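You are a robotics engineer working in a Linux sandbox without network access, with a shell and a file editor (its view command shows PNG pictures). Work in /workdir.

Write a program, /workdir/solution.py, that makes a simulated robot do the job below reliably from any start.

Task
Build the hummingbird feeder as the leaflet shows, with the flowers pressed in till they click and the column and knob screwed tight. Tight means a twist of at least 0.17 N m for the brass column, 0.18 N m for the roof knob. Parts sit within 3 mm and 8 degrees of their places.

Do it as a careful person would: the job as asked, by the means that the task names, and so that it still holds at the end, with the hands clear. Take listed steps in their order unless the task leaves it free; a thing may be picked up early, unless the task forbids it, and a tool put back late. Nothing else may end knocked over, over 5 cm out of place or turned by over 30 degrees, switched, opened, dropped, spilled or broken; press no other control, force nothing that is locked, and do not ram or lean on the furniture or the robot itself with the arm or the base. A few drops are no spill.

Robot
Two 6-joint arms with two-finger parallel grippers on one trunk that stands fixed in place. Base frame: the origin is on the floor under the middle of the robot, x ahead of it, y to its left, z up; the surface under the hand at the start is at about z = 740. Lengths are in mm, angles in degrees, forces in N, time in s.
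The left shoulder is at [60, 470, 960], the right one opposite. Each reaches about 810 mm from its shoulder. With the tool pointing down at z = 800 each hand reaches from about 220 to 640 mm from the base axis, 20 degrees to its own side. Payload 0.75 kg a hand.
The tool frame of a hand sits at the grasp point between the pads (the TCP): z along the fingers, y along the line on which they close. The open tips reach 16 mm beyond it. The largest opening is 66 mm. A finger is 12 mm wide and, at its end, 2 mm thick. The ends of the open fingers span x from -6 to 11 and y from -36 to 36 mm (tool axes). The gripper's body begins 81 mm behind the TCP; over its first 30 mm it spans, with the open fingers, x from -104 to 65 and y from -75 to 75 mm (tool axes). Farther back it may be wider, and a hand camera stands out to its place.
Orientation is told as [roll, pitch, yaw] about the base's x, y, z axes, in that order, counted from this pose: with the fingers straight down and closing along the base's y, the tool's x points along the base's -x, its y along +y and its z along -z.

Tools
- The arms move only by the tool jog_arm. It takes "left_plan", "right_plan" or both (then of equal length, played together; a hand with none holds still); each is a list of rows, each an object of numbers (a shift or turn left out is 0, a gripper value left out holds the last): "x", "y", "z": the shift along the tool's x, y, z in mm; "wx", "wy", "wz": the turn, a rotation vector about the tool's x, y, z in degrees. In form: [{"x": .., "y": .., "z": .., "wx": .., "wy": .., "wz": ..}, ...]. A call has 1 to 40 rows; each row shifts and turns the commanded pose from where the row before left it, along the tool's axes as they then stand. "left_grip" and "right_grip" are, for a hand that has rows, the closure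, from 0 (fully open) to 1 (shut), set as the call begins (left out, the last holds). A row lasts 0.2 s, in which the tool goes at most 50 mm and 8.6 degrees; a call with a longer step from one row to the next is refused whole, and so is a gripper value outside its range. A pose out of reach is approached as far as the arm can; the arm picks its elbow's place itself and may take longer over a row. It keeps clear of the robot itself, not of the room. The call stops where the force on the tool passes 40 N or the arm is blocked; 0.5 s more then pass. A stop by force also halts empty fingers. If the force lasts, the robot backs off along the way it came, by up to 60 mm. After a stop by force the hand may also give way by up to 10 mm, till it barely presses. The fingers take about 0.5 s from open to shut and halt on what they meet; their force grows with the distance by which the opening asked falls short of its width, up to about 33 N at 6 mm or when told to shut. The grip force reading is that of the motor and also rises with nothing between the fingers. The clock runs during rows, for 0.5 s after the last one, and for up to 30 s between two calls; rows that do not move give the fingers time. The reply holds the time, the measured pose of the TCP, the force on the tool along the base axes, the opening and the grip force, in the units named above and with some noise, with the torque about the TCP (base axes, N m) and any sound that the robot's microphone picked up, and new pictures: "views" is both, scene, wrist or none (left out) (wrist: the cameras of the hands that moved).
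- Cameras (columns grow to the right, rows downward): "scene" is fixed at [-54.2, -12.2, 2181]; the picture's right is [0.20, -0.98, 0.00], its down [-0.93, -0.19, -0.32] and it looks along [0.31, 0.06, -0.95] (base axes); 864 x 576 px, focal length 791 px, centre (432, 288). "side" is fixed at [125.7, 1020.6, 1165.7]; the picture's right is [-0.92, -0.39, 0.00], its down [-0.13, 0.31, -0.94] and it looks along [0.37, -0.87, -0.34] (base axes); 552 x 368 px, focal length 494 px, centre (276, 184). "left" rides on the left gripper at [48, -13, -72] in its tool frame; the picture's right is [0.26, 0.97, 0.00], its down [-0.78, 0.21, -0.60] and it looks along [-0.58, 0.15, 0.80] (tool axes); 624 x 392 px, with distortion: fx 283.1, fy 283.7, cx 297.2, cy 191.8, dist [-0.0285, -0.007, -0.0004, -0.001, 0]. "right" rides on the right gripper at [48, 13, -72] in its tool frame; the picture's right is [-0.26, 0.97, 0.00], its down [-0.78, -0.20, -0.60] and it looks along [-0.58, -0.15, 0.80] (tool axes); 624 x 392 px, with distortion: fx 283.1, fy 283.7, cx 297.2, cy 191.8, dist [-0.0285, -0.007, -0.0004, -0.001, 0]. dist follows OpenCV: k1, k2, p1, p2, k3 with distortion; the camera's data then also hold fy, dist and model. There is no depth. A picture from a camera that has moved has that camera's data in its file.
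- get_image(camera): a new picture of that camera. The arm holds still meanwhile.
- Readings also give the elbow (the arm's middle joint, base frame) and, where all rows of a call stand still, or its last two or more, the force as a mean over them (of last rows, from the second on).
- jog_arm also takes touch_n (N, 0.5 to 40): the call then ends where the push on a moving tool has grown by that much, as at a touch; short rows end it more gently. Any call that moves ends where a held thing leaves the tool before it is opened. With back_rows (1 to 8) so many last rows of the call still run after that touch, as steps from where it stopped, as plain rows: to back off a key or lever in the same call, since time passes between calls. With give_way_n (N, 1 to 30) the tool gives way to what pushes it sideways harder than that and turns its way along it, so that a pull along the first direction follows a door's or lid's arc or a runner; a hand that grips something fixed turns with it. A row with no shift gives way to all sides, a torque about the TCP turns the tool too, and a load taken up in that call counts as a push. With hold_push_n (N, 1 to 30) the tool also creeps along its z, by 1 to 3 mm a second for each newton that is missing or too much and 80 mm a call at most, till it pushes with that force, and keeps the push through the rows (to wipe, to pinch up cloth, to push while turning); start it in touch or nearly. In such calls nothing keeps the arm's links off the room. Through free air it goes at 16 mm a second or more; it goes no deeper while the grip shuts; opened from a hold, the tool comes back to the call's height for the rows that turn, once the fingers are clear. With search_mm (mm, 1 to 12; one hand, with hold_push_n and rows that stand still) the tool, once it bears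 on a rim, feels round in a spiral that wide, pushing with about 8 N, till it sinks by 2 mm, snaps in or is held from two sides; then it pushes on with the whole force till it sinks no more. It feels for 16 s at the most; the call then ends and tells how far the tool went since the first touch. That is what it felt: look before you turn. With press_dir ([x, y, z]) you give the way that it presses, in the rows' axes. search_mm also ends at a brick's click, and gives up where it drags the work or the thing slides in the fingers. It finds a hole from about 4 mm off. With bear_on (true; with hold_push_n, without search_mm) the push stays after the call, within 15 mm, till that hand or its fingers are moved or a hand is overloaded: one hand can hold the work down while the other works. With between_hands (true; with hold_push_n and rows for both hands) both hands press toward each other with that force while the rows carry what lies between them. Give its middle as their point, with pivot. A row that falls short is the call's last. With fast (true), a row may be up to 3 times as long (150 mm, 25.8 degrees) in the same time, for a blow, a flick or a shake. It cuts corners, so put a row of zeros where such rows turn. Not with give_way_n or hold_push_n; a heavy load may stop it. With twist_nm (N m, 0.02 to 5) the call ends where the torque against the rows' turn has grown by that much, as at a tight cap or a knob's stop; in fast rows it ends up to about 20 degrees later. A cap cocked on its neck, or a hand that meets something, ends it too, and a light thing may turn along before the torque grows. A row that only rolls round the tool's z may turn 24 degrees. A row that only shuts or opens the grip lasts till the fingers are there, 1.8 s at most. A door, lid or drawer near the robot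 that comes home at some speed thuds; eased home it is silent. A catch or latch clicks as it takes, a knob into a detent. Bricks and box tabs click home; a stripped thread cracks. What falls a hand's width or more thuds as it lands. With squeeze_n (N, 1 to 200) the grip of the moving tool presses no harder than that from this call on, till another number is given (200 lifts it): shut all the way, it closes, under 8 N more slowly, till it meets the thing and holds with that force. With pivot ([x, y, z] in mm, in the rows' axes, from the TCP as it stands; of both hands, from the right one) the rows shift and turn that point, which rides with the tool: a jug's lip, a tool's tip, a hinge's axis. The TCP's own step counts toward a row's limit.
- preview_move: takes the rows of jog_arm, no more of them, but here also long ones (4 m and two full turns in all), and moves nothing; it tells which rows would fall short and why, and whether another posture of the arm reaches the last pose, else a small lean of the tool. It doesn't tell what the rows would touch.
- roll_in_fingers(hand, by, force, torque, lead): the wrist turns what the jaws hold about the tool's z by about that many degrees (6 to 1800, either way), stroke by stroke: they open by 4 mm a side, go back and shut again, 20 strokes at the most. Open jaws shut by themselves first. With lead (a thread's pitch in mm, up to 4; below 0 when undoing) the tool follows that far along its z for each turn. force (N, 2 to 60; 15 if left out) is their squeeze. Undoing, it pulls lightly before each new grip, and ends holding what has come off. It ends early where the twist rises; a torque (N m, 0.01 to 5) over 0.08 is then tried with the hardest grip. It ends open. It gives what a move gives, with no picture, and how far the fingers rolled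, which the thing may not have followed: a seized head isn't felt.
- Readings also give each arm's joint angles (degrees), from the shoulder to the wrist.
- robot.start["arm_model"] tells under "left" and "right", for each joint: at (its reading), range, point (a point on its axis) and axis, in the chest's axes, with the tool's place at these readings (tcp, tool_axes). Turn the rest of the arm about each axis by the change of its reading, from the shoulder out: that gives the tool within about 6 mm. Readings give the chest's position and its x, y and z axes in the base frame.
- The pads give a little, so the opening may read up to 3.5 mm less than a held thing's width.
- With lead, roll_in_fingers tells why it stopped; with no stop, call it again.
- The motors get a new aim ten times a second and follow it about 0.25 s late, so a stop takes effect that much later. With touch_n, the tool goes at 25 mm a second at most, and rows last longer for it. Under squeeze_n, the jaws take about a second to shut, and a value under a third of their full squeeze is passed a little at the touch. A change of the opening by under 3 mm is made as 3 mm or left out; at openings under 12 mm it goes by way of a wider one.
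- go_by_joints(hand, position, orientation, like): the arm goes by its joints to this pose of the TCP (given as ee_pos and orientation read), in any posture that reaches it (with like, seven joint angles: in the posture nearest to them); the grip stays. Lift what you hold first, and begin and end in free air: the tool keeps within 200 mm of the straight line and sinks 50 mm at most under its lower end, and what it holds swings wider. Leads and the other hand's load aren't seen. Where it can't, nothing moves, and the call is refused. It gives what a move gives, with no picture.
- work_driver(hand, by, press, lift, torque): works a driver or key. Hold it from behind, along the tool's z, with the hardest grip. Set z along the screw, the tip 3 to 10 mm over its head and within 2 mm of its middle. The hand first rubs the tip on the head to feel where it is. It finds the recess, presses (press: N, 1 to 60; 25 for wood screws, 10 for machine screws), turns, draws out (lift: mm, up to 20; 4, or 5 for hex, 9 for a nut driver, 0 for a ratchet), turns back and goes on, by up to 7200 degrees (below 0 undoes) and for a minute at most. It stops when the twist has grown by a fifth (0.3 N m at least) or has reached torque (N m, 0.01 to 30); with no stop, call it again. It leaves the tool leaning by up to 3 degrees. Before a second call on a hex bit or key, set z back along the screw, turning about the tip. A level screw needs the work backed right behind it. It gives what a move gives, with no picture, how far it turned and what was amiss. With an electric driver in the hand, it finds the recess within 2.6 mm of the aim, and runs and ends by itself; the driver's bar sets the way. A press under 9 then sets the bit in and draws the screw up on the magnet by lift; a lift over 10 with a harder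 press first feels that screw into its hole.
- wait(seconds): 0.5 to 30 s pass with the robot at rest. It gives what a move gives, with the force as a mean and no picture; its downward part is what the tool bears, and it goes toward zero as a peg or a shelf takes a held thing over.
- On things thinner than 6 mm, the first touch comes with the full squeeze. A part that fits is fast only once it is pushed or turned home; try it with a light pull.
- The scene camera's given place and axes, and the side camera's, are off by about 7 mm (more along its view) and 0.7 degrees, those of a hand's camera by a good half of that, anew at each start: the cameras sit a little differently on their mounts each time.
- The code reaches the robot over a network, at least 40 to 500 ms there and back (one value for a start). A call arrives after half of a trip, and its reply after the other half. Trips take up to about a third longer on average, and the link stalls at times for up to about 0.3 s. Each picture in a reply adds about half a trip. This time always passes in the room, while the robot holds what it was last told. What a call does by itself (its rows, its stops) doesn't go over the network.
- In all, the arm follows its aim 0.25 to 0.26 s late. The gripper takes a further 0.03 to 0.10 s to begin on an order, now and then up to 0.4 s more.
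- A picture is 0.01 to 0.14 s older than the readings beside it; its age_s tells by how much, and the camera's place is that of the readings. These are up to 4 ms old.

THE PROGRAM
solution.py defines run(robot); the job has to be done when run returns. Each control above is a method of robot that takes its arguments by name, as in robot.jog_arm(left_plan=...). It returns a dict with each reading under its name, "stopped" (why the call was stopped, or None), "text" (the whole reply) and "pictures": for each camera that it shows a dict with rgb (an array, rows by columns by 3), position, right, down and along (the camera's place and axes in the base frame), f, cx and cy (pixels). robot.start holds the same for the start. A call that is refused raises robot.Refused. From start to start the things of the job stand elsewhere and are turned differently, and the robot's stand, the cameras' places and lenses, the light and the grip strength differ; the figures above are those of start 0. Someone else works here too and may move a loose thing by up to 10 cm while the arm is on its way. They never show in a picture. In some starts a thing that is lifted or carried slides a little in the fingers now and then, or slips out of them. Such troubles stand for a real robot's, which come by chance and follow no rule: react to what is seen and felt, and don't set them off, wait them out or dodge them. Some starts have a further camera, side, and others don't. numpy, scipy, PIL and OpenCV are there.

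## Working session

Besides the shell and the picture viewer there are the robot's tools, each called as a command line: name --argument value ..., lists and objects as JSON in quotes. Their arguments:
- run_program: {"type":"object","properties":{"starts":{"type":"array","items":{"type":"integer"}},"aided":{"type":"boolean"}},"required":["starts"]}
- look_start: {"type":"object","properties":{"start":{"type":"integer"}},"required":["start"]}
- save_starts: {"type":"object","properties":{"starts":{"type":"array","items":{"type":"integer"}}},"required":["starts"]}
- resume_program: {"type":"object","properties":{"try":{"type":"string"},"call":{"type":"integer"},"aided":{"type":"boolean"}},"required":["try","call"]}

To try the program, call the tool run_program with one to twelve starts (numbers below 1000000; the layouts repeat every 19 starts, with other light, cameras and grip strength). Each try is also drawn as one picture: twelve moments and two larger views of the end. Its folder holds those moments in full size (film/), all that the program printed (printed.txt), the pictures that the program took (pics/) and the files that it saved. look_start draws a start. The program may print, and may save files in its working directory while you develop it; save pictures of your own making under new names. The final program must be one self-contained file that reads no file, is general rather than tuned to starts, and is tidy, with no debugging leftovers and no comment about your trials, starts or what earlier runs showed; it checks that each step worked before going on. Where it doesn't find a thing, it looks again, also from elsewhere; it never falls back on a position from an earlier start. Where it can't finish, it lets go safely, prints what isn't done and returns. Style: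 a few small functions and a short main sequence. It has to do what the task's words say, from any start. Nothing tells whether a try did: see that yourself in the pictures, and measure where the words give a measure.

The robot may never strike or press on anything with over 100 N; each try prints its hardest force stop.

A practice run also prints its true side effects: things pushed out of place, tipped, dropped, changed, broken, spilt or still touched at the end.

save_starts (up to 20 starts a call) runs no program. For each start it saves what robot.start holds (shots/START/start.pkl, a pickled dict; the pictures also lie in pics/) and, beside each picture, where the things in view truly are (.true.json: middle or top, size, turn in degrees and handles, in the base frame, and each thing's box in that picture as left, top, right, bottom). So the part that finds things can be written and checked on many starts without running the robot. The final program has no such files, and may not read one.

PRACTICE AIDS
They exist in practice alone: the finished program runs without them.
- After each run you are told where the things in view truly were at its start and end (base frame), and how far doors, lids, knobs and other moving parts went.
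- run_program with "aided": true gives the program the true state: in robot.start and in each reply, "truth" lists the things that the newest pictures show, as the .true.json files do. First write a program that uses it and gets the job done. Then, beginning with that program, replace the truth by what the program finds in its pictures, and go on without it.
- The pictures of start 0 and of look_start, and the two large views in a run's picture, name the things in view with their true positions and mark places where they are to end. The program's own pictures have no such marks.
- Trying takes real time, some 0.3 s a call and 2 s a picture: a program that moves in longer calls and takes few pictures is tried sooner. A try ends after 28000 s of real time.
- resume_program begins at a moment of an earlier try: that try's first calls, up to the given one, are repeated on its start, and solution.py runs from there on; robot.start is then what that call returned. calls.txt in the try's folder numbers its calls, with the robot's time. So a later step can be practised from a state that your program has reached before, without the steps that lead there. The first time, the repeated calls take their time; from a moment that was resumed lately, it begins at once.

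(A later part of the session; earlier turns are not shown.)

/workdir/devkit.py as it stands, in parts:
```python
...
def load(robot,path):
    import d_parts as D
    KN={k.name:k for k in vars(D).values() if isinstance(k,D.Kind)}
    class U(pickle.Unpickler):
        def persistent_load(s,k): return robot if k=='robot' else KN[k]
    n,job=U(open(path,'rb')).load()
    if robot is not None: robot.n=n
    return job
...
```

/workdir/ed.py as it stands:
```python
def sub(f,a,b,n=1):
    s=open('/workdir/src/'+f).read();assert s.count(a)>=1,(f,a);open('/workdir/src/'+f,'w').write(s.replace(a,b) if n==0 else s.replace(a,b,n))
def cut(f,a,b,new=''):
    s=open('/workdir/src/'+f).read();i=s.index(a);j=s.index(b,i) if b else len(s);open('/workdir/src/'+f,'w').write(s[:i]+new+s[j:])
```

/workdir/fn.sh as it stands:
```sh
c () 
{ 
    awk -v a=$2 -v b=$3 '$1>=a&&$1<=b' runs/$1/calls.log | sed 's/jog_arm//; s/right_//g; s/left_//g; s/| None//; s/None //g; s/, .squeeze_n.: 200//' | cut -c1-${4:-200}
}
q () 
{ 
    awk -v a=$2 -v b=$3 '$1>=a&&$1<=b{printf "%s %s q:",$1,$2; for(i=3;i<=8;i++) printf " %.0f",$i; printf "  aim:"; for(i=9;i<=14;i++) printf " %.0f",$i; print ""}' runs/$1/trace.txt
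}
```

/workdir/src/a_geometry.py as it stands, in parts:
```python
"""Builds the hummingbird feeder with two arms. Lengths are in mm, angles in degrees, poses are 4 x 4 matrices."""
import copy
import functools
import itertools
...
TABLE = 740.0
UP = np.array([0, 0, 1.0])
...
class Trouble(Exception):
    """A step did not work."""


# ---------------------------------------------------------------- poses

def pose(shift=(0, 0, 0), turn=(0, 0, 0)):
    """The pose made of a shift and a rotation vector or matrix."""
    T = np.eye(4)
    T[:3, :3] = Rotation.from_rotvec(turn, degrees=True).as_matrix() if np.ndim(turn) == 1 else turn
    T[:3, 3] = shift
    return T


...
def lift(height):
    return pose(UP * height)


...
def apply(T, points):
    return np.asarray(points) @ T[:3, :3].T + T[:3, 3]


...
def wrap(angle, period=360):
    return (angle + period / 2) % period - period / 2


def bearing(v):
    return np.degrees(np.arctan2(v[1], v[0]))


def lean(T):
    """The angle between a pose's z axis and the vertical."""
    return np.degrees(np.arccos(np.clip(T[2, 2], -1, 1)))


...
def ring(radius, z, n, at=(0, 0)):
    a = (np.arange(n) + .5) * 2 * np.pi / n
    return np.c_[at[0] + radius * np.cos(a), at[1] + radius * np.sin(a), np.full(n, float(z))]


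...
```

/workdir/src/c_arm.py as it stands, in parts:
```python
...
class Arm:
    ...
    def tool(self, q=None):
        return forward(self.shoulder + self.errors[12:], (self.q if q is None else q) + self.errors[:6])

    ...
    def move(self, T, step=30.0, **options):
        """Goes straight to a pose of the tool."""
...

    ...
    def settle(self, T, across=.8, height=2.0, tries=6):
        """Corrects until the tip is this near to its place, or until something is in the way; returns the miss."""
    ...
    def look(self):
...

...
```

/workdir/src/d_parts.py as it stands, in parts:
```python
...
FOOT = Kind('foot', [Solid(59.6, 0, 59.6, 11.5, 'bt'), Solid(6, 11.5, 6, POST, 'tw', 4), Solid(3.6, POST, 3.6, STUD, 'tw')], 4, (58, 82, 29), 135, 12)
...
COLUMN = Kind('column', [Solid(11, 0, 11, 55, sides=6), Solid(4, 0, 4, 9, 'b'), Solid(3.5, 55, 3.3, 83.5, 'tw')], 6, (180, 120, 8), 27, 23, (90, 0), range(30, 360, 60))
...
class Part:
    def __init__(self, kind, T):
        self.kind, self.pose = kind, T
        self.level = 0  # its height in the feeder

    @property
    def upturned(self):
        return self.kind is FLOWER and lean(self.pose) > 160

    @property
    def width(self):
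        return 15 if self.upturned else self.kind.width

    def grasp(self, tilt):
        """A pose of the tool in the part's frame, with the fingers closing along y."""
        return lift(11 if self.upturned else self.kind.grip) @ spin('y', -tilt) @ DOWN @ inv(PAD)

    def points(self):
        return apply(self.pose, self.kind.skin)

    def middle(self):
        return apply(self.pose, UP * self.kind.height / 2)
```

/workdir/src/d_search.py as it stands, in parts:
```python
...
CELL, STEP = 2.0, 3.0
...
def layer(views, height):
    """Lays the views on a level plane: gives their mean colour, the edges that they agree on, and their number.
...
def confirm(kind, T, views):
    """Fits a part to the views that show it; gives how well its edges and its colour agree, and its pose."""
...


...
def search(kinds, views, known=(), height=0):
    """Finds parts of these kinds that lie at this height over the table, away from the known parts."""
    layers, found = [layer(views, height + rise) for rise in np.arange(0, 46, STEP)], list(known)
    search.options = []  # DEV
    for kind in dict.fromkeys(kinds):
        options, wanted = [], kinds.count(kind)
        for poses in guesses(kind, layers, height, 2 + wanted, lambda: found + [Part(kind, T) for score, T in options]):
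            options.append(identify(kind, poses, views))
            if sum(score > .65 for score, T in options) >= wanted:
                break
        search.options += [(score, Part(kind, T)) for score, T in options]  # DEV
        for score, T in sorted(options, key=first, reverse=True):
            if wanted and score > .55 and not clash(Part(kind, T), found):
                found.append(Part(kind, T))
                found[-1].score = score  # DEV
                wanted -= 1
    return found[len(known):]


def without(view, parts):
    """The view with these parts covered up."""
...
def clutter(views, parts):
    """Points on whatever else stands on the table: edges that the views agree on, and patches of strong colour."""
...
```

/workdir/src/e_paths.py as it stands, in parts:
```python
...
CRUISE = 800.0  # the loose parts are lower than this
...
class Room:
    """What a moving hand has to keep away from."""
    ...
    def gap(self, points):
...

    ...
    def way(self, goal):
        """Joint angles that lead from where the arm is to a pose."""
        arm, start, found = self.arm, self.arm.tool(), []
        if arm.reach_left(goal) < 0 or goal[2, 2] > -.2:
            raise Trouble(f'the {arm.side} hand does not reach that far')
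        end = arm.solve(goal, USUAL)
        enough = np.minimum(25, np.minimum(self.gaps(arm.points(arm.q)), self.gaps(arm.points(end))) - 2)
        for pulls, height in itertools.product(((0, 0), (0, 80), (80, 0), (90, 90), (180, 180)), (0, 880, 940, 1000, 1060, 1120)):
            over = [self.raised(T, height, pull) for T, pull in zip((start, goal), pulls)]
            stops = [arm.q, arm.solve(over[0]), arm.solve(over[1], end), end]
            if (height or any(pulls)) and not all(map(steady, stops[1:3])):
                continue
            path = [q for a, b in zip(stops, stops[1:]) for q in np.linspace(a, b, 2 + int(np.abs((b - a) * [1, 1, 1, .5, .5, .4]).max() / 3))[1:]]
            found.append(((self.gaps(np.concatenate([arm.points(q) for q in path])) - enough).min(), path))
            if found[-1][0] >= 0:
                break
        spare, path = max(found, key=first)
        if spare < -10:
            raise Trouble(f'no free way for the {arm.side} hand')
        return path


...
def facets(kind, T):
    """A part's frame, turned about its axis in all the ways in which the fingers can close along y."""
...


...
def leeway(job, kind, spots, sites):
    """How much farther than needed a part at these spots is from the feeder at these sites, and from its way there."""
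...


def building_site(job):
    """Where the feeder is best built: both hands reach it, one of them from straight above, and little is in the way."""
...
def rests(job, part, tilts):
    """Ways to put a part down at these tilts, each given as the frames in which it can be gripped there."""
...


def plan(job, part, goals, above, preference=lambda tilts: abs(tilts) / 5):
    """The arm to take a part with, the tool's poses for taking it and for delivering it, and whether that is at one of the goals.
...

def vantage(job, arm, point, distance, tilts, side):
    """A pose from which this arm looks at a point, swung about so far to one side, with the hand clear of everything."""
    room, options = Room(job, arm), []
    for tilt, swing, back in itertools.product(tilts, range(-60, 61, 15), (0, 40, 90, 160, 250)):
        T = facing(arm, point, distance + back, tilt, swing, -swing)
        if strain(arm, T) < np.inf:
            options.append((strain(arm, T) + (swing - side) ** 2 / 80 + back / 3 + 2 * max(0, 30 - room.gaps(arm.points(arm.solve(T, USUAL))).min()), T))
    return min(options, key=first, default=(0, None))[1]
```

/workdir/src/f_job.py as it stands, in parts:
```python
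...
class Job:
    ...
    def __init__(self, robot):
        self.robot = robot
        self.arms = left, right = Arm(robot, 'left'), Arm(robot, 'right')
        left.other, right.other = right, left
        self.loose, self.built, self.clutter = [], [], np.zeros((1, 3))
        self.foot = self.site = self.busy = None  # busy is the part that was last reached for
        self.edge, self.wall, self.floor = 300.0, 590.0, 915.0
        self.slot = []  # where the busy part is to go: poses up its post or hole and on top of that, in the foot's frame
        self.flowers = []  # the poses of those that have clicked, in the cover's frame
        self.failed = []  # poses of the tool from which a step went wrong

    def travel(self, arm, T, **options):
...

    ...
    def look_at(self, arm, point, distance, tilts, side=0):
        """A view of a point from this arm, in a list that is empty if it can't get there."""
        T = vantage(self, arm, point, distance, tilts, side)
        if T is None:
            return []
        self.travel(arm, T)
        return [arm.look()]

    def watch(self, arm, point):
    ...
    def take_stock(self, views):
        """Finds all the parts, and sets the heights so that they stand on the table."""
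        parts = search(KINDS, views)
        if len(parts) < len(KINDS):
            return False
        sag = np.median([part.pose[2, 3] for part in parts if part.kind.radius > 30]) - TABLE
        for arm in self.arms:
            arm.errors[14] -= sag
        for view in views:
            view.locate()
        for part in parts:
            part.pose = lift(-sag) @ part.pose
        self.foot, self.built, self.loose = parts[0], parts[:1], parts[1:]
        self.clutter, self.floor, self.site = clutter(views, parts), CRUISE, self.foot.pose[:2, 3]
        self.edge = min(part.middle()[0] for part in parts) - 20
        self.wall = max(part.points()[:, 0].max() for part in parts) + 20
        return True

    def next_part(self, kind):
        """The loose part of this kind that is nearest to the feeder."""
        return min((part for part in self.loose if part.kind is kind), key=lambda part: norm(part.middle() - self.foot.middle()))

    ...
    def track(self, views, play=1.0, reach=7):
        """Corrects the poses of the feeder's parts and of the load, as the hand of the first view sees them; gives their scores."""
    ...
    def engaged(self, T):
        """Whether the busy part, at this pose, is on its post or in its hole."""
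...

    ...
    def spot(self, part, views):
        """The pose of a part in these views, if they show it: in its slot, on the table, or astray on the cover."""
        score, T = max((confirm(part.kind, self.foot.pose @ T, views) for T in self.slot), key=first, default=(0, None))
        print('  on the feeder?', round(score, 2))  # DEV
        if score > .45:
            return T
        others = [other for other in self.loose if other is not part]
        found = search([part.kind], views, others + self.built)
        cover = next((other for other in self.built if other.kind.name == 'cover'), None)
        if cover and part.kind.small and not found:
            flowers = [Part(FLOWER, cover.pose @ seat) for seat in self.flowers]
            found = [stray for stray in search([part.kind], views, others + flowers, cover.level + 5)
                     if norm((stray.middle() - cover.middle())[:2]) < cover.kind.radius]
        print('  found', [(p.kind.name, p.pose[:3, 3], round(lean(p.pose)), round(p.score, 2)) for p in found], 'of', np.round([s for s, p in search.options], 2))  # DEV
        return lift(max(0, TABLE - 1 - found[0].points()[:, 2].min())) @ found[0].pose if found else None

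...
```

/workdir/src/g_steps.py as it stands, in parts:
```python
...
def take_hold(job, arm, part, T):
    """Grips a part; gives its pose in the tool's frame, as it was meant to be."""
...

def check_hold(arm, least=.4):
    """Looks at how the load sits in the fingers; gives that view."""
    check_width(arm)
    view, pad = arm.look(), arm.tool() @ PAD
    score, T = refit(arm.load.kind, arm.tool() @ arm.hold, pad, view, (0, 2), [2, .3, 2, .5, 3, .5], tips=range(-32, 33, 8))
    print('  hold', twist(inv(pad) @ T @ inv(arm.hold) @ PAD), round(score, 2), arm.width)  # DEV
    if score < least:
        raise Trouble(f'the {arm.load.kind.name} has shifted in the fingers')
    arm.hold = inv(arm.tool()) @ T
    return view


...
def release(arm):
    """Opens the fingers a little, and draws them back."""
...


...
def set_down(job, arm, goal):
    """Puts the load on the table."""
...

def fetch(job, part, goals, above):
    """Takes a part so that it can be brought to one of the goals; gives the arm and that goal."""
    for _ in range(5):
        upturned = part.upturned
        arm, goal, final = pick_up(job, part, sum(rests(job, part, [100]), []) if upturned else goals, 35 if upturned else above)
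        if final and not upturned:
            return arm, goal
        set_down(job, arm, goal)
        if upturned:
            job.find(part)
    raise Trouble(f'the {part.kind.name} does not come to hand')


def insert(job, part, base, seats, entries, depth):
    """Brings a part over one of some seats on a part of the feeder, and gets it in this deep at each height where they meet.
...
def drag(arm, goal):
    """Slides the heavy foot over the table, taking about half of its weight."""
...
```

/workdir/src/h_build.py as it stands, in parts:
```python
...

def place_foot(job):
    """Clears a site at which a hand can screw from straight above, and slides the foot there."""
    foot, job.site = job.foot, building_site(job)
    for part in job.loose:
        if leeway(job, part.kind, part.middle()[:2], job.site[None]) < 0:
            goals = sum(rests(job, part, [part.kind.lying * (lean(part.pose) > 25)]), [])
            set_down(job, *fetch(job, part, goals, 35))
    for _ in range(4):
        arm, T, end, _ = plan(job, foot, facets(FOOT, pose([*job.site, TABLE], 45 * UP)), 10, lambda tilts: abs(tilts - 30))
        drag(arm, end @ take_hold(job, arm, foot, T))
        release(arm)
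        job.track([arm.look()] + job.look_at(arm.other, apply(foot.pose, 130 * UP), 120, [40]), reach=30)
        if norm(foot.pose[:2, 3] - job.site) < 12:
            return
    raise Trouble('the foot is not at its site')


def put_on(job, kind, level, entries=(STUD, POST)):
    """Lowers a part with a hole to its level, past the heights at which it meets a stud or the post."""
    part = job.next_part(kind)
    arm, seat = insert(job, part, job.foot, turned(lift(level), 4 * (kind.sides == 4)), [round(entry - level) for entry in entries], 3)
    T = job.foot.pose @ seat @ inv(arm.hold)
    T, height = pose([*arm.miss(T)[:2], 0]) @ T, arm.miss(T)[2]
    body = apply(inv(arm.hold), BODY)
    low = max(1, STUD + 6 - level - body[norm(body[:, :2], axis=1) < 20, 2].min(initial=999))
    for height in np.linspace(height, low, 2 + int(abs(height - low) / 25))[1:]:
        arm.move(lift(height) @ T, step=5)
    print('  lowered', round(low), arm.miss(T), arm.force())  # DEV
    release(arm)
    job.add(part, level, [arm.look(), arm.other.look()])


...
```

```bash
cd /workdir && ls -d /tmp/s*/state_survey.pkl 2>/dev/null | tr '\n' ' '; echo; ls runs/*/state_survey.pkl | sed 's/runs.//; s/.state.*//' | tr '\n' ' '; cat sw.py t4.py
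```

```text
/tmp/s0/state_survey.pkl /tmp/s11/state_survey.pkl /tmp/s14/state_survey.pkl /tmp/s16/state_survey.pkl /tmp/s17/state_survey.pkl /tmp/s3/state_survey.pkl /tmp/s5/state_survey.pkl /tmp/s6/state_survey.pkl /tmp/s7/state_survey.pkl 
008_start0 024_start7 025_start11 025_start14 025_start16 025_start17 025_start3 025_start5 025_start6 026_start0 032_start0 032_start11 032_start7 041_start1 041_start14 041_start16 041_start2 041_start3 041_start5 041_start6 041_start7 042_start1 042_start16 042_start3 042_start6 042_start7 from exp import *
import time
PATHS={0:'runs/008_start0',7:'runs/024_start7',**{n:f'runs/025_start{n}' for n in(3,5,6,11,14,16,17)}}
def J(n):
    job=load(None,f'/tmp/s{n}/state_survey.pkl')
    for v in job.views: v.lens=np.r_[np.c_[np.diag(v.focal),v.middle],[UP]]
    return job
def istrue(n,k,T):
    import d_parts as DP
    m=apply(T,UP*k.height/2);return any(getattr(DP,TN.get(t['name'],'POST')) is k and norm((m-t['centre'])[:2])<14 and abs(lean(T)-t['tilt'])<20 for t in layout(n))
def crops(views,kind,T,n=6,half=(110,80),scale=4):
    m=apply(T,UP*kind.height/2);ims=[]
    for v in sorted(views,key=lambda v:norm(v.eye-m)):
        u=v.project(m[None])[0]
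        if v.sees(m[None])[0] and len(ims)<n:
            im=overlay(v,[(kind.solids,T)],scale=scale);ims.append(cv2.getRectSubPix(im,(2*half[0],2*half[1]),tuple(u*scale)))
    return np.hstack(ims+[ims[0]*0]*(n-len(ims)))[...,::-1]
KN={k.name:k for k in KINDS}
def found(n): return [Part(KN[k],T) for k,T in pickle.load(open(f'/tmp/F{n}.pkl','rb'))]
def topview(P,F,label=''):
    im=np.zeros((205,620),np.float32);P=P[np.argsort(P[:,2])];i=((640-P[:,0])/2).astype(int);j=((600-P[:,1])/2).astype(int);ok=(i>=0)&(i<205)&(j>=0)&(j<620)
    im[i[ok],j[ok]]=P[ok,2]-TABLE
    im=cv2.applyColorMap(np.clip(im/80*255,0,255).astype(np.uint8),cv2.COLORMAP_TURBO)*(im>0)[...,None].astype(np.uint8)
    for p in F: cv2.polylines(im,[cv2.convexHull((([600,640]-p.points()[:,1::-1])/2).astype(np.int32))],True,(120,120,120))
    cv2.putText(im,label,(3,15),0,.6,(255,255,255));return im
from sw import *
import e_paths
for a in sys.argv[1:]:
    job=load(None,f'runs/{a}/state_survey.pkl');job.flowers=[]
    if a==sys.argv[1]:
        for arm in job.arms:
            side=np.sign(arm.shoulder[1])
            print([(round(strain(arm,T)) if strain(arm,T)<1e9 else arm.solve(T,USUAL).round().tolist()) for off in (0,20,-15) for (x,y),tilt,swing,roll in SURVEY for T in [facing(arm,(x-off,side*(y+off),TABLE),270,tilt,side*swing,side*roll)]])
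    print('==',a,round(job.edge),round(job.wall));f=job.foot
    def go(p,goals,above):
        for k in range(4):
            arm,T,end,final=plan(job,p,goals,above);p.pose=end@inv(T)@p.pose
            if final: break
    job.site=building_site(job)
    for p in job.loose:
        if leeway(job,p.kind,p.middle()[:2],job.site[None])<0: print('  clear',p.middle().round(),end='');go(p,sum(rests(job,p,[p.kind.lying*(lean(p.pose)>25)]),[]),35)
    arm,T,end,_=plan(job,f,facets(FOOT,pose([*job.site,TABLE],45*UP)),10,lambda t:abs(t-30));f.pose=end@inv(T)@f.pose
    def on(kind,seats,above):
        p=job.next_part(kind);go(p,[lift(8)@f.pose@s for s in seats],above);p.pose=lift(-8)@p.pose;job.loose.remove(p);job.built.append(p)
    for kind,level in((MOAT,18),(SPACER,52),(PERCH,86),(BASIN,106),(COVER,134)): on(kind,turned(lift(level),kind.sides),POST-level+28)
    for at in PORTS: on(FLOWER,turned(pose([*at,127]),0),40)
    on(COLUMN,turned(lift(160),0),38);on(ROOF,turned(lift(192),0),57);on(KNOB,turned(lift(232),0),33)
```

```bash
cd /workdir && python - <<'E'
from ed import *
# handles
sub('d_parts.py',"""        self.level = 0  # its height in the feeder
""","""        self.level = 0  # its height in the feeder
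        self.by_stud = False
""")
sub('d_parts.py',"""    @property
    def width(self):
        return 15 if self.upturned else self.kind.width
""","""    @property
    def grip(self):
        return 11 if self.upturned else 73 if self.by_stud else self.kind.grip

    @property
    def width(self):
        return 15 if self.upturned else 7 if self.by_stud else self.kind.width
""")
sub('d_parts.py',"lift(11 if self.upturned else self.kind.grip)","lift(self.grip)")
sub('g_steps.py',"""def fetch(job, part, goals, above):
    \"\"\"Takes a part so that it can be brought to one of the goals; gives the arm and that goal.\"\"\"
    for _ in range(5):
""","""def pull_free(job, part):
    \"\"\"Slides the lying column by its stud away from anything that leaves no room for a finger.\"\"\"
    room = Room(job, job.arms[0], but=part)
    if room.gap(apply(part.pose, [part.grip * UP])) > 23:
        return
    shift = max(ring(30, 0, 12), key=lambda shift: sum(room.gap(part.points() + share * shift) for share in (.3, .6, 1)))
    print('  pull free', room.gap(apply(part.pose, [part.grip * UP])), shift)  # DEV
    part.by_stud = True
    try:
        arm, T, _, _ = plan(job, part, facets(COLUMN, part.pose), 10)
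        take_hold(job, arm, part, T)
        T = pose(shift) @ arm.tool()
        arm.move(T, step=3)
        arm.settle(T, 3, 3, tries=3)
        release(arm)
    finally:
        part.by_stud = False


def fetch(job, part, goals, above):
    \"\"\"Takes a part so that it can be brought to one of the goals; gives the arm and that goal.\"\"\"
    if part.kind is COLUMN and lean(part.pose) > 45:
        pull_free(job, part)
    for _ in range(5):
""")
sub('g_steps.py',"def check_hold(arm, least=.4):","def check_hold(arm, least=.28):")
# search
sub('d_search.py',"""    layers, found = [layer(views, height + rise) for rise in np.arange(0, 46, STEP)], list(known)
""","""    masked, found = [without(view, known) for view in views], list(known)
    layers = [layer(masked, height + rise) for rise in np.arange(0, 46, STEP)]
""")
sub('f_job.py',"""        \"\"\"The pose of a part in these views, if they show it: in its slot, on the table, or astray on the cover.\"\"\"
        score, T = max((confirm(part.kind, self.foot.pose @ T, views) for T in self.slot), key=first, default=(0, None))
        print('  on the feeder?', round(score, 2))  # DEV
        if score > .45:
            return T
""","""        \"\"\"The pose of a part in these views, if they show it: where it was, in its slot, on the table, or astray on the cover.\"\"\"
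        score, T = max((confirm(part.kind, T, views) for T in [part.pose] + [self.foot.pose @ T for T in self.slot]), key=first)
        print('  as expected?', round(score, 2), T[:3, 3])  # DEV
        if score > (.45 if self.engaged(T) else .55):
            return T
""")
sub('f_job.py',"""        found = search([part.kind], views, others + self.built)
""","""        found = search([part.kind], views, others + self.built)
        print('  table', [(round(s, 2), p.middle().round()) for s, p in search.options])  # DEV
""")
sub('f_job.py'," 'of', np.round([s for s, p in search.options], 2))",")")
# looking
sub('e_paths.py',"""def vantage(job, arm, point, distance, tilts, side):
    \"\"\"A pose from which this arm looks at a point, swung about so far to one side, with the hand clear of everything.\"\"\"
""","""def vantages(job, arm, point, distance, tilts, side):
    \"\"\"The best poses from which this arm looks at a point, swung about so far to one side, with the hand clear of everything.\"\"\"
""")
sub('e_paths.py',"return min(options, key=first, default=(0, None))[1]","return [T for cost, T in sorted(options, key=first)[:6]]")
sub('f_job.py',"""        T = vantage(self, arm, point, distance, tilts, side)
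        if T is None:
            return []
        self.travel(arm, T)
        return [arm.look()]
""","""        for T in vantages(self, arm, point, distance, tilts, side):
            with contextlib.suppress(NoWay):
                self.travel(arm, T)
                return [arm.look()]
        print('  no view from', arm.side)  # DEV
        return []
""")
sub('a_geometry.py',"import copy\n","import contextlib\nimport copy\n")
sub('a_geometry.py','''    """A step did not work."""
''','''    """A step did not work."""


class NoWay(Trouble):
    """A move was not begun."""
''')
sub('e_paths.py',"raise Trouble(f'the {arm.side} hand does not reach","raise NoWay(f'the {arm.side} hand does not reach")
sub('e_paths.py',"raise Trouble(f'no free way","raise NoWay(f'no free way")
# foot
cut('h_build.py',"def place_foot(job):","def put_on(",'''def place_foot(job):
    """Clears a site at which a hand can screw from straight above, and slides the foot there."""
    foot = job.foot
    if not job.on_site():
        job.site = building_site(job)
    for part in job.loose:
        if leeway(job, part.kind, part.middle()[:2], job.site[None]) < 0:
            goals = sum(rests(job, part, [part.kind.lying * (lean(part.pose) > 25)]), [])
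            set_down(job, *fetch(job, part, goals, 35))
    for _ in range(4):
        if job.on_site():
            return
        arm, T, end, _ = plan(job, foot, facets(FOOT, pose([*job.site, TABLE], 45 * UP)), 10, lambda tilts: abs(tilts - 30))
        drag(arm, end @ take_hold(job, arm, foot, T))
        release(arm)
        job.track([arm.look()] + job.look_at(arm.other, apply(foot.pose, 130 * UP), 120, [40]), reach=30)
    raise Trouble('the foot is not at its site')


''')
sub('h_build.py',"""    part = job.next_part(kind)
    arm, seat = insert(job, part, job.foot,""","""    if len(job.built) == 1 and not job.on_site():
        place_foot(job)
    part = job.next_part(kind)
    arm, seat = insert(job, part, job.foot,""")
sub('f_job.py',"""    def next_part(self, kind):""","""    def on_site(self):
        \"\"\"Whether the foot stands where the feeder is to be built, with a corner of its post ahead.\"\"\"
        return norm(self.foot.pose[:2, 3] - self.site) < 12 and abs(wrap(bearing(self.foot.pose[:, 0]) - 45, 90)) < 20

    def next_part(self, kind):""")
sub('f_job.py',"self.clutter, self.floor, self.site = clutter(views, parts), CRUISE, self.foot.pose[:2, 3]","self.clutter, self.floor = clutter(views, parts), CRUISE")
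sub('f_job.py',"self.foot = self.site = self.busy = None  # busy is the part that was last reached for","self.foot = self.busy = None  # busy is the part that was last reached for\n        self.site = np.zeros(2)")
E
cat > t20.py <<'E'
from devkit import *
from h_build import *
import h_build
for f in sorted(glob.glob('runs/04[12]*/state_survey.pkl'))+glob.glob('runs/032*/state_survey.pkl'):
    job=load(None,f)
    for p in job.loose+job.built: p.by_stud=False
    out=[]
    for p in job.loose:
        if p.kind.small:
            room=Room(job,job.arms[0],but=p) if hasattr(job,'failed') else None
            if room: out.append((p.kind.name[:3],round(lean(p.pose)),round(room.gap(apply(p.pose,[p.grip*UP])))))
    print(f[5:16],out)
E
python t20.py
```

```text
041_start1/ [('spa', 0, 45), ('col', 93, 34), ('kno', 1, 25), ('flo', 1, 42), ('flo', 2, 48), ('flo', 2, 60), ('flo', 3, 38)]
041_start14 [('spa', 0, 60), ('col', 90, 26), ('kno', 1, 44), ('flo', 0, 49), ('flo', 1, 51), ('flo', 1, 48), ('flo', 2, 54)]
041_start16 [('spa', 1, 47), ('col', 91, 25), ('kno', 1, 40), ('flo', 1, 38), ('flo', 2, 53), ('flo', 2, 23), ('flo', 1, 44)]
041_start2/ [('spa', 1, 56), ('col', 89, 45), ('kno', 1, 46), ('flo', 3, 53), ('flo', 2, 52), ('flo', 4, 26), ('flo', 2, 44)]
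041_start3/ [('spa', 1, 47), ('col', 93, 46), ('kno', 1, 19), ('flo', 1, 52), ('flo', 3, 32), ('flo', 65, 23), ('flo', 2, 37)]
041_start5/ [('spa', 1, 52), ('col', 92, 29), ('kno', 1, 49), ('flo', 0, 27), ('flo', 2, 52), ('flo', 2, 53), ('flo', 62, 22)]
041_start6/ [('spa', 1, 56), ('col', 92, 15), ('kno', 1, 46), ('flo', 2, 54), ('flo', 1, 54), ('flo', 1, 50), ('flo', 1, 51)]
041_start7/ [('spa', 0, 47), ('col', 91, 29), ('kno', 4, 22), ('flo', 1, 59), ('flo', 1, 49), ('flo', 1, 44), ('flo', 0, 32)]
042_start1/ [('spa', 0, 44), ('col', 93, 34), ('kno', 1, 26), ('flo', 2, 60), ('flo', 3, 47), ('flo', 1, 43), ('flo', 2, 34)]
042_start16 [('spa', 0, 47), ('col', 93, 24), ('kno', 0, 38), ('flo', 0, 24), ('flo', 2, 53), ('flo', 0, 36), ('flo', 1, 41)]
042_start3/ [('spa', 1, 46), ('col', 92, 47), ('kno', 3, 19), ('flo', 1, 34), ('flo', 4, 34), ('flo', 64, 22), ('flo', 2, 52)]
042_start6/ [('spa', 1, 55), ('col', 92, 16), ('kno', 1, 45), ('flo', 1, 50), ('flo', 2, 53), ('flo', 1, 54), ('flo', 1, 51)]
042_start7/ [('spa', 0, 47), ('col', 91, 29), ('kno', 3, 23), ('flo', 1, 49), ('flo', 0, 59), ('flo', 1, 44), ('flo', 2, 32)]
032_start11 [('spa', 1, 46), ('col', 91, 33), ('kno', 0, 34), ('flo', 2, 56), ('flo', 0, 56), ('flo', 2, 49), ('flo', 3, 28)]
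032_start0/ [('spa', 1, 59), ('col', 92, 37), ('kno', 2, 21), ('flo', 5, 38), ('flo', 1, 60), ('flo', 4, 60), ('flo', 1, 35)]
032_start7/ [('spa', 0, 47), ('col', 91, 30), ('kno', 3, 22), ('flo', 1, 59), ('flo', 2, 49), ('flo', 2, 43), ('flo', 0, 31)]
```

```bash
cd /workdir && sed -i 's/\[part.grip \* UP\])) > 23:/[part.grip * UP])) > 21:/' src/g_steps.py && for r in runs/042_*; do echo $r $(stat -c %y $r/state_survey.pkl | cut -c12-19) $(stat -c %y $r/log.txt | cut -c12-19) $(tail -1 $r/calls.log | cut -d' ' -f1,2); done; python -c "import sys; sys.path.insert(0,'src'); import h_build"
```

```text
runs/042_start1 13:03:04 13:52:46 1563 2511.9
runs/042_start16 13:02:51 13:36:20 887 1492.3
runs/042_start3 13:02:46 13:30:49 770 1297.9
runs/042_start6 13:03:07 14:04:31 1333 3834.6
runs/042_start7 13:02:53 13:19:13 560 1178.6
```

run_program --starts '[6,7,4,8]' --aided true

```text
start 6: the program ran to its end; ended at 2431 s after 793 calls; force stops 0; side effects: none; picture: runs/043_start6/film.png
truly, at the start (base frame, mm): feeder foot middle [489.0, 13.0, 824.0], turned -95.0 degrees; ant moat middle [361.0, 149.0, 757.0], turned -160.0 degrees; bamboo spacer middle [305.0, 253.0, 757.0], turned 72.0 degrees; perch ring middle [473.0, 331.0, 750.0], turned -91.0 degrees; nectar basin middle [504.0, 161.0, 754.0], turned -92.0 degrees; feeder cover middle [495.0, -150.0, 750.0], turned -90.0 degrees; feeder roof middle [498.0, -317.0, 757.0], turned -90.0 degrees; feeder flower middle [300.0, -444.0, 753.0], turned -31.0 degrees; feeder flower middle [379.0, 19.0, 753.0], turned 26.0 degrees; feeder flower middle [297.0, -1.0, 753.0], turned 113.0 degrees; feeder flower middle [294.0, -104.0, 753.0], turned 155.0 degrees; brass column middle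 [388.0, -88.0, 751.0], turned -5.0 degrees; roof knob middle [301.0, -225.0, 755.0], turned -31.0 degrees; crab trap leaflet middle [681.0, -207.0, 873.0], turned 90.0 degrees; shaft cap middle [385.0, -491.0, 758.0], turned -90.0 degrees
truly, at the end (base frame, mm): feeder foot middle [339.0, 29.0, 824.0], turned 136.0 degrees; ant moat middle [338.0, 29.0, 775.0], turned 46.0 degrees; bamboo spacer middle [340.0, 30.0, 809.0], turned 102.0 degrees; perch ring middle [397.0, 194.0, 766.0], turned -109.0 degrees; nectar basin middle [506.0, 158.0, 754.0], turned -93.0 degrees; feeder cover middle [495.0, -150.0, 750.0], turned -90.0 degrees; feeder roof middle [498.0, -317.0, 757.0], turned -90.0 degrees; feeder flower middle [300.0, -444.0, 753.0], turned -31.0 degrees; feeder flower middle [445.0, 195.0, 749.0], turned 74.0 degrees; feeder flower middle [370.0, 225.0, 749.0], turned 169.0 degrees; feeder flower middle [294.0, -104.0, 753.0], turned 155.0 degrees; brass column middle [388.0, -88.0, 751.0], turned -5.0 degrees; roof knob middle [301.0, -225.0, 755.0], turned -31.0 degrees; shaft cap middle [385.0, -491.0, 758.0], turned -90.0 degrees; steel thumb nut middle [385.0, -561.0, 757.0], turned -90.0 degrees; little crank middle [450.0, -579.0, 781.0], turned -90.0 degrees
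Trouble: the left hand was stopped: stopped in row 15 (left hand): the held thing left the tool; the commanded
Trouble: the perch ring is nowhere to be seen
Trouble: the perch ring is nowhere to be seen
Trouble: the perch ring is nowhere to be seen
Trouble: the perch ring is nowhere to be seen
Trouble: the perch ring is nowhere to be seen
Giving up, as this step keeps going wrong. Not done: perch ring, basin, cover, flower, flower, flower, flower,

start 7: the program ran to its end; ended at 1538 s after 894 calls; force stops 0; side effects: none; picture: runs/043_start7/film.png
truly, at the start (base frame, mm): feeder foot middle [445.0, 58.0, 824.0], turned -97.0 degrees; ant moat middle [323.0, 246.0, 757.0], turned 138.0 degrees; bamboo spacer middle [294.0, 4.0, 757.0], turned 87.0 degrees; perch ring middle [481.0, 375.0, 750.0], turned -93.0 degrees; nectar basin middle [481.0, 212.0, 754.0], turned -88.0 degrees; feeder cover middle [474.0, -97.0, 750.0], turned -84.0 degrees; feeder roof middle [488.0, -267.0, 757.0], turned -90.0 degrees; feeder flower middle [412.0, -373.0, 753.0], turned -111.0 degrees; feeder flower middle [341.0, 130.0, 753.0], turned -51.0 degrees; feeder flower middle [293.0, -332.0, 753.0], turned 60.0 degrees; feeder flower middle [331.0, 57.0, 753.0], turned -155.0 degrees; brass column middle [312.0, -232.0, 752.0], turned 163.0 degrees; roof knob middle [492.0, -375.0, 755.0], turned 178.0 degrees; shaft cap middle [385.0, -441.0, 758.0], turned -90.0 degrees; steel thumb nut middle [385.0, -511.0, 757.0], turned -90.0 degrees; little crank middle [450.0, -529.0, 781.0], turned -90.0 degrees
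truly, at the end (base frame, mm): feeder foot middle [390.0, 77.0, 824.0], turned 129.0 degrees; ant moat middle [390.0, 77.0, 775.0], turned 127.0 degrees; bamboo spacer middle [390.0, 76.0, 809.0], turned -2.0 degrees; perch ring middle [391.0, 77.0, 836.0], turned -146.0 degrees; nectar basin middle [391.0, 78.0, 860.0], turned -54.0 degrees; feeder cover middle [391.0, 77.0, 884.0], turned -141.0 degrees; feeder roof middle [390.0, 77.0, 949.0], turned 22.0 degrees; feeder flower middle [357.0, 50.0, 880.0], turned -6.0 degrees; feeder flower middle [424.0, 104.0, 880.0], turned 49.0 degrees; feeder flower middle [364.0, 111.0, 880.0], turned -112.0 degrees; feeder flower middle [418.0, 44.0, 880.0], turned 23.0 degrees; brass column middle [390.0, 77.0, 936.0], turned -96.0 degrees; roof knob middle [390.0, 77.0, 981.0], turned -137.0 degrees; shaft cap middle [385.0, -441.0, 758.0], turned -90.0 degrees; steel thumb nut middle [385.0, -511.0, 757.0], turned -90.0 degrees; little crank middle [450.0, -529.0, 781.0], turned -90.0 degrees
Trouble: the flower is not in the fingers
The feeder is built.

start 4: the program ran to its end; ended at 2143 s after 1277 calls; force stops 0; side effects: none; picture: runs/043_start4/film.png
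truly, at the start (base frame, mm): feeder foot middle [537.0, 67.0, 824.0], turned -88.0 degrees; ant moat middle [361.0, 289.0, 757.0], turned 62.0 degrees; bamboo spacer middle [360.0, -4.0, 757.0], turned -100.0 degrees; perch ring middle [524.0, 436.0, 750.0], turned -10.0 degrees; nectar basin middle [529.0, 207.0, 754.0], turned -90.0 degrees; feeder cover middle [541.0, -89.0, 750.0], turned -99.0 degrees; feeder roof middle [543.0, -257.0, 757.0], turned -89.0 degrees; feeder flower middle [428.0, -327.0, 761.0], turned -151.0 degrees; feeder flower middle [339.0, -380.0, 753.0], turned 87.0 degrees; feeder flower middle [372.0, 136.0, 753.0], turned 28.0 degrees; feeder flower middle [338.0, -333.0, 753.0], turned 165.0 degrees; brass column middle [326.0, -164.0, 751.0], turned -168.0 degrees; roof knob middle [507.0, -360.0, 755.0], turned 12.0 degrees; shaft cap middle [435.0, -441.0, 758.0], turned -90.0 degrees; hummingbird feeder leaflet middle [729.0, 267.0, 873.0], turned -90.0 degrees
truly, at the end (base frame, mm): feeder foot middle [363.0, 107.0, 824.0], turned 116.0 degrees; ant moat middle [363.0, 107.0, 775.0], turned -155.0 degrees; bamboo spacer middle [363.0, 107.0, 809.0], turned 4.0 degrees; perch ring middle [363.0, 107.0, 836.0], turned -65.0 degrees; nectar basin middle [363.0, 107.0, 860.0], turned -160.0 degrees; feeder cover middle [363.0, 107.0, 884.0], turned -161.0 degrees; feeder roof middle [363.0, 107.0, 949.0], turned 10.0 degrees; feeder flower middle [349.0, 148.0, 880.0], turned -43.0 degrees; feeder flower middle [377.0, 66.0, 880.0], turned -124.0 degrees; feeder flower middle [404.0, 121.0, 880.0], turned 60.0 degrees; feeder flower middle [322.0, 93.0, 880.0], turned 82.0 degrees; brass column middle [363.0, 107.0,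 936.0], turned -116.0 degrees; roof knob middle [363.0, 107.0, 981.0], turned 121.0 degrees; shaft cap middle [435.0, -441.0, 758.0], turned -90.0 degrees; steel thumb nut middle [435.0, -511.0, 757.0], turned -90.0 degrees; little crank middle [500.0, -529.0, 781.0], turned -90.0 degrees
Trouble: the ant moat does not go in
Trouble: something keeps the fingers from the ant moat
Trouble: the left hand was stopped: stopped in row 4 (left hand): the held thing left the tool; the commanded 
The feeder is built.

start 8: the program ran to its end; ended at 1236 s after 568 calls; force stops 0; side effects: none; picture: runs/043_start8/film.png
truly, at the start (base frame, mm): feeder foot middle [511.0, 51.0, 824.0], turned -100.0 degrees; ant moat middle [349.0, 163.0, 757.0], turned -89.0 degrees; bamboo spacer middle [381.0, 247.0, 757.0], turned -44.0 degrees; perch ring middle [427.0, 459.0, 750.0], turned 10.0 degrees; nectar basin middle [500.0, 211.0, 754.0], turned -85.0 degrees; feeder cover middle [537.0, -106.0, 750.0], turned -95.0 degrees; feeder roof middle [544.0, -275.0, 757.0], turned -89.0 degrees; feeder flower middle [362.0, -111.0, 753.0], turned -173.0 degrees; feeder flower middle [346.0, -415.0, 753.0], turned -80.0 degrees; feeder flower middle [336.0, -246.0, 753.0], turned -26.0 degrees; feeder flower middle [360.0, 61.0, 753.0], turned -103.0 degrees; brass column middle [350.0, -313.0, 751.0], turned -156.0 degrees; roof knob middle [440.0, -278.0, 763.0], turned -178.0 degrees; shaft cap middle [435.0, -441.0, 758.0], turned -90.0 degrees
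truly, at the end (base frame, mm): feeder foot middle [386.0, 56.0, 824.0], turned 135.0 degrees; ant moat middle [386.0, 56.0, 775.0], turned 139.0 degrees; bamboo spacer middle [385.0, 57.0, 809.0], turned -36.0 degrees; perch ring middle [386.0, 56.0, 836.0], turned -45.0 degrees; nectar basin middle [386.0, 56.0, 860.0], turned -137.0 degrees; feeder cover middle [386.0, 56.0, 884.0], turned -50.0 degrees; feeder roof middle [544.0, -275.0, 757.0], turned -89.0 degrees; feeder flower middle [419.0, 84.0, 880.0], turned 101.0 degrees; feeder flower middle [413.0, 23.0, 880.0], turned 177.0 degrees; feeder flower middle [358.0, 89.0, 881.0], turned -143.0 degrees; feeder flower middle [353.0, 28.0, 880.0], turned 134.0 degrees; brass column middle [350.0, -313.0, 751.0], turned -156.0 degrees; roof knob middle [440.0, -278.0, 763.0], turned -178.0 degrees; shaft cap middle [435.0, -441.0, 758.0], turned -90.0 degrees; steel thumb nut middle [435.0, -511.0, 757.0], turned -90.0 degrees; little crank middle [500.0, -529.0, 781.0], turned -90.0 degrees
Trouble: the right hand did not get there
Trouble: no way to grasp the column
Trouble: no way to grasp the column
Trouble: no way to grasp the column
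Trouble: no way to grasp the column
Trouble: no way to grasp the column
Trouble: no way to grasp the column
Giving up, as this step keeps going wrong. Not done: column, screwing the column, roof, knob, screwing the kno
```

```bash
cd /workdir; . ./fn.sh; grep -n -v -E "^   (press|stroke|drag)|^  track" runs/043_start8/log.txt | cut -c1-200 | grep -B8 -A14 -m1 -E "TROUBLE"; grep -n -v -E "^   (press|stroke|drag)" runs/043_start4/log.txt | cut -c1-200 | grep -B22 -A24 -m1 -E "TROUBLE"
```

```text
84:  hold [ 0.16 -0.01  2.3   0.47 -2.88 -0.27] 0.74 26.3
86:   peck [-0.9  1.   1.1] [-0.3 -0.3 -1.6] [-0.4 -0.5 -2. ] [-0.1 -0.3 -2.2] [-1.2, -3.1, 7.5]
87:   peck [1.1 1.6 1.6] [ 0.5  0.1 -1.1] [ 0.7  0.2 -1.6] [ 0.9  0.4 -2.6] [ 1.1  0.8 -3.7] [  1.5  -1.8 -11.2] [0.1, 0.7, 3.4]
96:  jog: right right hand out of reach, approached as far as the arm can: row 1 (row 1: the arm can't take that pose from this posture; short by 0.0 mm and 3.0 degrees)
97:== checkpoint 7 call 348 t 701
98:  plan flower right tilt -45 final [350.  90. 875.] cost 18 here 0
99:  jog: right right hand out of reach, approached as far as the arm can: row 18 (row 18: joint 5 at its end (1 is at the shoulder); short by 4.0 mm and 1.0 degrees)
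100:Trouble: the right hand did not get there
101:TROUBLE at call 350
102:  jog: right right hand out of reach, approached as far as the arm can: row 1 (row 1: joint 5 at its end (1 is at the shoulder); short by 10.0 mm and 0.0 degrees)
103:  found feeder [381.07  60.58 739.95] 1.0 0.64
105:  as expected? 0.78 [ 336.95 -241.11  739.86]
106:  plan flower right tilt -45 final [350.  89. 873.] cost 18 here 0
107:  seen [ 1.48 -1.48 -0.27  0.   -0.05  0.07] 0.76 0.81
108:  gripped 26.3 [-0.25  0.47 -1.01]
109:  hold [-0.61  0.14  2.46  0.1   1.83 -0.28] 0.79 26.3
111:   peck [-0.3  0.7 -6.8] [ -0.6  -0.5 -10.9] [-1.3, -0.9, 3.5]
119:== checkpoint 8 call 413 t 848
120:  plan flower left tilt 0 final [350.  28. 875.] cost 0 here 0
121:  seen [1.04 0.   0.23 0.05 0.   0.07] 0.72 0.44
122:  gripped 26.3 [-0.58 -0.32 -0.55]
123:  hold [-1.07  0.79  1.85  0.23  3.95 -0.21] 0.67 26.3
124:  rebase right [-0.3  2.2 -1.5 -0.  -0.3 -0.2]
47:  track [ 0.26 -0.19 -0.98 -0.09  0.05  0.09] other [-1.04 -0.13  1.94] [-1.09  1.23  1.19] hold [ 0.86  0.21 -0.7   0.2   1.51  0.16] top [-0.   0.  -0.7  0.1] [0.76 0.38]
48:   peck [ 0.3 -0.8 -0.1] [ 0.3 -0.9 -0.1] [ 0.3 -1.  -0.1] [ 0.2 -0.9 -0.2] [-2.0, 1.9, 10.4]
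49:   peck [ 1.6 -1.  -0.2] [ 1.6 -1.2 -0.3] [ 1.7 -1.3 -0.3] [ 1.7 -1.4 -0.3] [-3.3, 3.7, 11.5]
50:   peck [ 1.3 -0.5 -0.3] [ 1.3 -0.7 -0.4] [ 1.4 -0.9 -0.5] [ 1.4 -0.8 -0.5] [0.2, 0.7, 7.8]
51:   peck [ 1.6 -0.7 -0.2] [ 1.8 -0.8 -0.2] [ 1.7 -0.7 -0.2] [ 1.7 -0.8 -0.3] [1.6, 0.4, 10.6]
52:   peck [ 1.1 -0.6  0.9] [ 0.5 -0.5 -0.3] [ 0.4 -0.6 -0.3] [ 0.4 -0.7 -0.4] [3.4, 0.3, 11.1]
53:   peck [ 0.   0.7 -0.2] [-0.1  0.6 -0.3] [-0.1  0.5 -0.3] [-0.2  0.5 -0.3] [4.3, -0.4, 11.8]
54:   peck [ 0.7 -1.9  0.5] [ 1.1 -1.8 -0.4] [ 1.  -1.8 -0.5] [ 1.1 -2.  -0.5] [1.3, 0.4, 10.9]
55:   peck [ 2.4 -1.2  2.5] [ 1.3 -0.6 -0.2] [ 1.4 -0.6 -0.2] [ 1.4 -0.6 -0.2] [3.2, -1.0, 6.8]
56:   peck [ 0.5 -1.3  0.9] [ 0.5 -1.1 -0.4] [ 0.6 -1.1 -0.4] [ 0.5 -1.1 -0.3] [1.2, -0.3, 9.0]
57:   peck [ 0.6 -0.8 -0.3] [-0.7 -1.1 -2.8] [-1.3 -0.7 -5.8] [0.8, -0.7, 2.9]
58:   peck [-0.7 -2.3  1.7] [-0.8 -3.2  0.7] [-0.9 -3.1  0.5] [-1.  -3.1  0.4] [-4.4, -4.2, 9.2]
59:   peck [-1.4 -0.1  2.1] [-2.  -0.8  1.4] [-1.9 -1.   1.4] [-1.9 -1.   1.5] [-8.1, -0.3, 11.9]
60:   peck [ 0.8 -2.1  1.4] [ 0.5 -2.9  0.1] [ 0.5 -2.8 -0.1] [ 0.4 -2.8 -0.2] [-1.6, -1.9, 12.7]
61:   peck [ 0.  -0.4  3. ] [-0.6 -0.5  0.7] [-1.3 -1.3  0.1] [-1.7 -1.9 -0.1] [-3.6, -3.8, 10.0]
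62:   peck [ 1.6 -1.1  4. ] [ 0.7 -1.3 -0. ] [ 0.5 -1.6 -0.2] [ 0.4 -1.6 -0.2] [-3.4, -2.6, 7.5]
63:   peck [-0.  -2.1  2.9] [-0.1 -1.9 -0.1] [-0.3 -2.1 -0.3] [-0.2 -2.2 -0.3] [-6.6, -2.4, 10.3]
64:   peck [-0.9 -1.2  0.1] [-1.2 -1.8 -0.3] [-1.3 -1.8 -0.3] [-1.1 -1.8 -0.4] [-0.5, -4.8, 11.7]
65:   peck [ 0.4 -0.4  3.5] [ 1.3 -1.7  1.8] [ 1.  -1.5 -0.1] [ 1.1 -1.5 -0.1] [-1.2, -4.0, 7.8]
66:   peck [ 1.4 -1.4  4. ] [ 1.4 -1.3  1.6] [ 0.5 -1.5  0.6] [-0.9 -3.2 -0.5] [-1.  -3.3 -0.6] [-5.0, -3.3, 8.8]
67:   peck [0.3 0.1 0.7] [ 0.2 -1.4 -0.2] [ 0.3 -1.6 -0.3] [ 0.2 -1.6 -0.4] [-3.1, -3.3, 9.1]
68:Trouble: the ant moat does not go in
69:TROUBLE at call 379
70:  rebase left [ 0.1 -2.9  4.3 -0.2 -1.3  0.5]
71:  hold [-0.1  -0.46  0.15 -0.09  0.76  0.36] 0.4 25.1
72:  set down [-0.43 -2.24 -1.09 -0.47  0.09  0.19] [-3.8, 1.8, 10.3]
73:  found feeder [365.25 105.31 739.99] -1.0 0.71
74:  track [ 0.17 -0.68 -0.41 -0.05  0.14  0.21] other [ 1.44  2.64 -0.52] hold  top [ 0.   0.  -0.3  0.3] [0.77]
75:  as expected? 0.64 [438.6   12.1  740.12]
76:  plan ant moat left tilt 45 final [365. 105. 765.] cost 21 here 5
77:  seen [-1.18 -0.55  0.34 -0.21 -0.42  0.59] 0.59 0.35
78:Trouble: something keeps the fingers from the ant moat
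79:TROUBLE at call 422
80:  found feeder [365.16 105.81 740.03] 1.0 0.69
81:  track [-0.09 -0.43 -0.35 -0.04  0.12 -0.17] other [1.58 1.81 0.05] hold  top [ 0.   0.  -0.2 -0.3] [0.74]
82:  as expected? 0.65 [438.43  11.78 740.1 ]
83:  plan ant moat left tilt 45 final [365. 105. 765.] cost 46 here 30
84:  seen [-0.91 -0.36  0.34  0.08 -0.61 -1.13] 0.6 0.33
85:  gripped 25.1 [ 0.41 -0.83  1.03]
86:  hold [-1.68 -0.23  4.68 -0.11  0.7   0.03] 0.42 25.1
87:  track [-1.38 -0.96  0.38 -0.18 -0.08 -0.07] other [-0.15  0.47  0.26] [ 1.27 -0.02 -0.8 ] hold [ 0.48  0.36 -0.16 -0.08  0.42  0.23] top [ 0.  -0.   0.3 -0.1] [0.76 0.6 ]
88:   peck [ 0.2 -0.3 -3.1] [0.1, 0.3, 1.1]
89:   peck [-0.8  0.7 -1.9] [-0.7  0.4 -2.1] [-0.8  0.2 -2.1] [-0.7  0.1 -2.2] [0.3, 2.6, 11.3]
90:   peck [ 0.1  0.5 -2. ] [-0.   0.4 -2.1] [-0.1  0.5 -2.2] [-0.1  0.4 -2.2] [0.6, 0.5, 9.0]
91:   peck [ 1.6 -1.  -1.6] [ 1.1 -0.7 -3.5] [2.7, -0.2, 0.7]
92:  lowered 1 [-0.89  0.32  0.06 -0.02  0.2  -0.25] [-4.4, 2.8, 2.3]
93:  track [-0.86 -1.08 -0.75  0.04  0.06  0.46] other [0.61 0.52 0.79] hold  top [ 0.  -0.2 -0.6 -0.8] [0.77 0.74]
```

```bash
cd /workdir && grep -n -v -E "^   (press|stroke|drag)|^  track" runs/043_start6/log.txt | cut -c1-260 | grep -B6 -A16 -m1 -E "TROUBLE"; grep -c rebase runs/043*/log.txt; grep -h rebase runs/043*/log.txt | head
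```

```text
57:== checkpoint 3 call 232 t 524
58:  plan perch ring left tilt 0 final [331.  30. 835.] cost 0 here 0
59:  seen [ 0.33 -0.35 -0.38 -0.04 -0.02 -0.1 ] 0.72 0.75
60:  gripped 24.8 [-0.32  0.89 -0.53]
61:  jog: left heard: thud / stopped in row 15 (left hand): the held thing left the tool; the commanded pose is now the measured one
62:Trouble: the left hand was stopped: stopped in row 15 (left hand): the held thing left the tool; the commanded pose is now the measured one
63:TROUBLE at call 247
64:  found feeder [332.64  29.56 739.8 ] 2.0 0.61
66:  as expected? 0.07 [458.51 328.89 740.06]
67:  table [(np.float64(0.3), array([389., 185., 751.])), (np.float64(0.1), array([390., 433., 749.])), (np.float64(0.09), array([530., 292., 749.]))]
68:  found []
69:  as expected? 0.09 [328.99  37.58 843.78]
70:  table [(np.float64(0.25), array([393., 200., 751.])), (np.float64(0.11), array([502., 103., 750.])), (np.float64(0.14), array([ 334., -175.,  749.]))]
71:  found []
72:  as expected? 0.09 [337.69  23.68 879.04]
73:  table [(np.float64(0.31), array([398., 191., 752.])), (np.float64(0.13), array([455., 246., 750.])), (np.float64(0.06), array([599., 506., 751.]))]
74:  found []
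75:  as expected? 0.1 [331.68  22.87 874.07]
76:  table [(np.float64(0.27), array([398., 191., 754.])), (np.float64(0.09), array([ 444., -544.,  749.])), (np.float64(0.1), array([390., 434., 749.]))]
77:  found []
78:Trouble: the perch ring is nowhere to be seen
79:TROUBLE at call 354
80:  found feeder [332.51  29.15 739.91] -1.0 0.59
runs/043_start4/log.txt:15
runs/043_start6/log.txt:3
runs/043_start7/log.txt:9
runs/043_start8/log.txt:3
  rebase left [ 0.1 -2.9  4.3 -0.2 -1.3  0.5]
  rebase left [-0.2  1.7 -1.4 -0.2  0.1  0.4]
  rebase right [ 3.  -0.5 -5.9 -1.9  6.3  3.3]
  rebase left [ 0.9 -1.8  2.3  0.2 -0.8  0.6]
  rebase right [ 0.1  0.  -0.9  2.1 -0.  -1.3]
  rebase right [-0.1 -2.   0.5 -0.   0.1 -0.1]
  rebase right [ 0.5  2.7 -1.  -0.2 -0.9 -0.2]
  rebase right [ 0.1 -3.1  2.  -0.3 -0.1  0.1]
  rebase left [ 0.4  1.  -0.7 -0.2 -1.9  0.2]
  rebase right [ 0.9  2.2  0.6 -0.2 -0.9  0.8]
```

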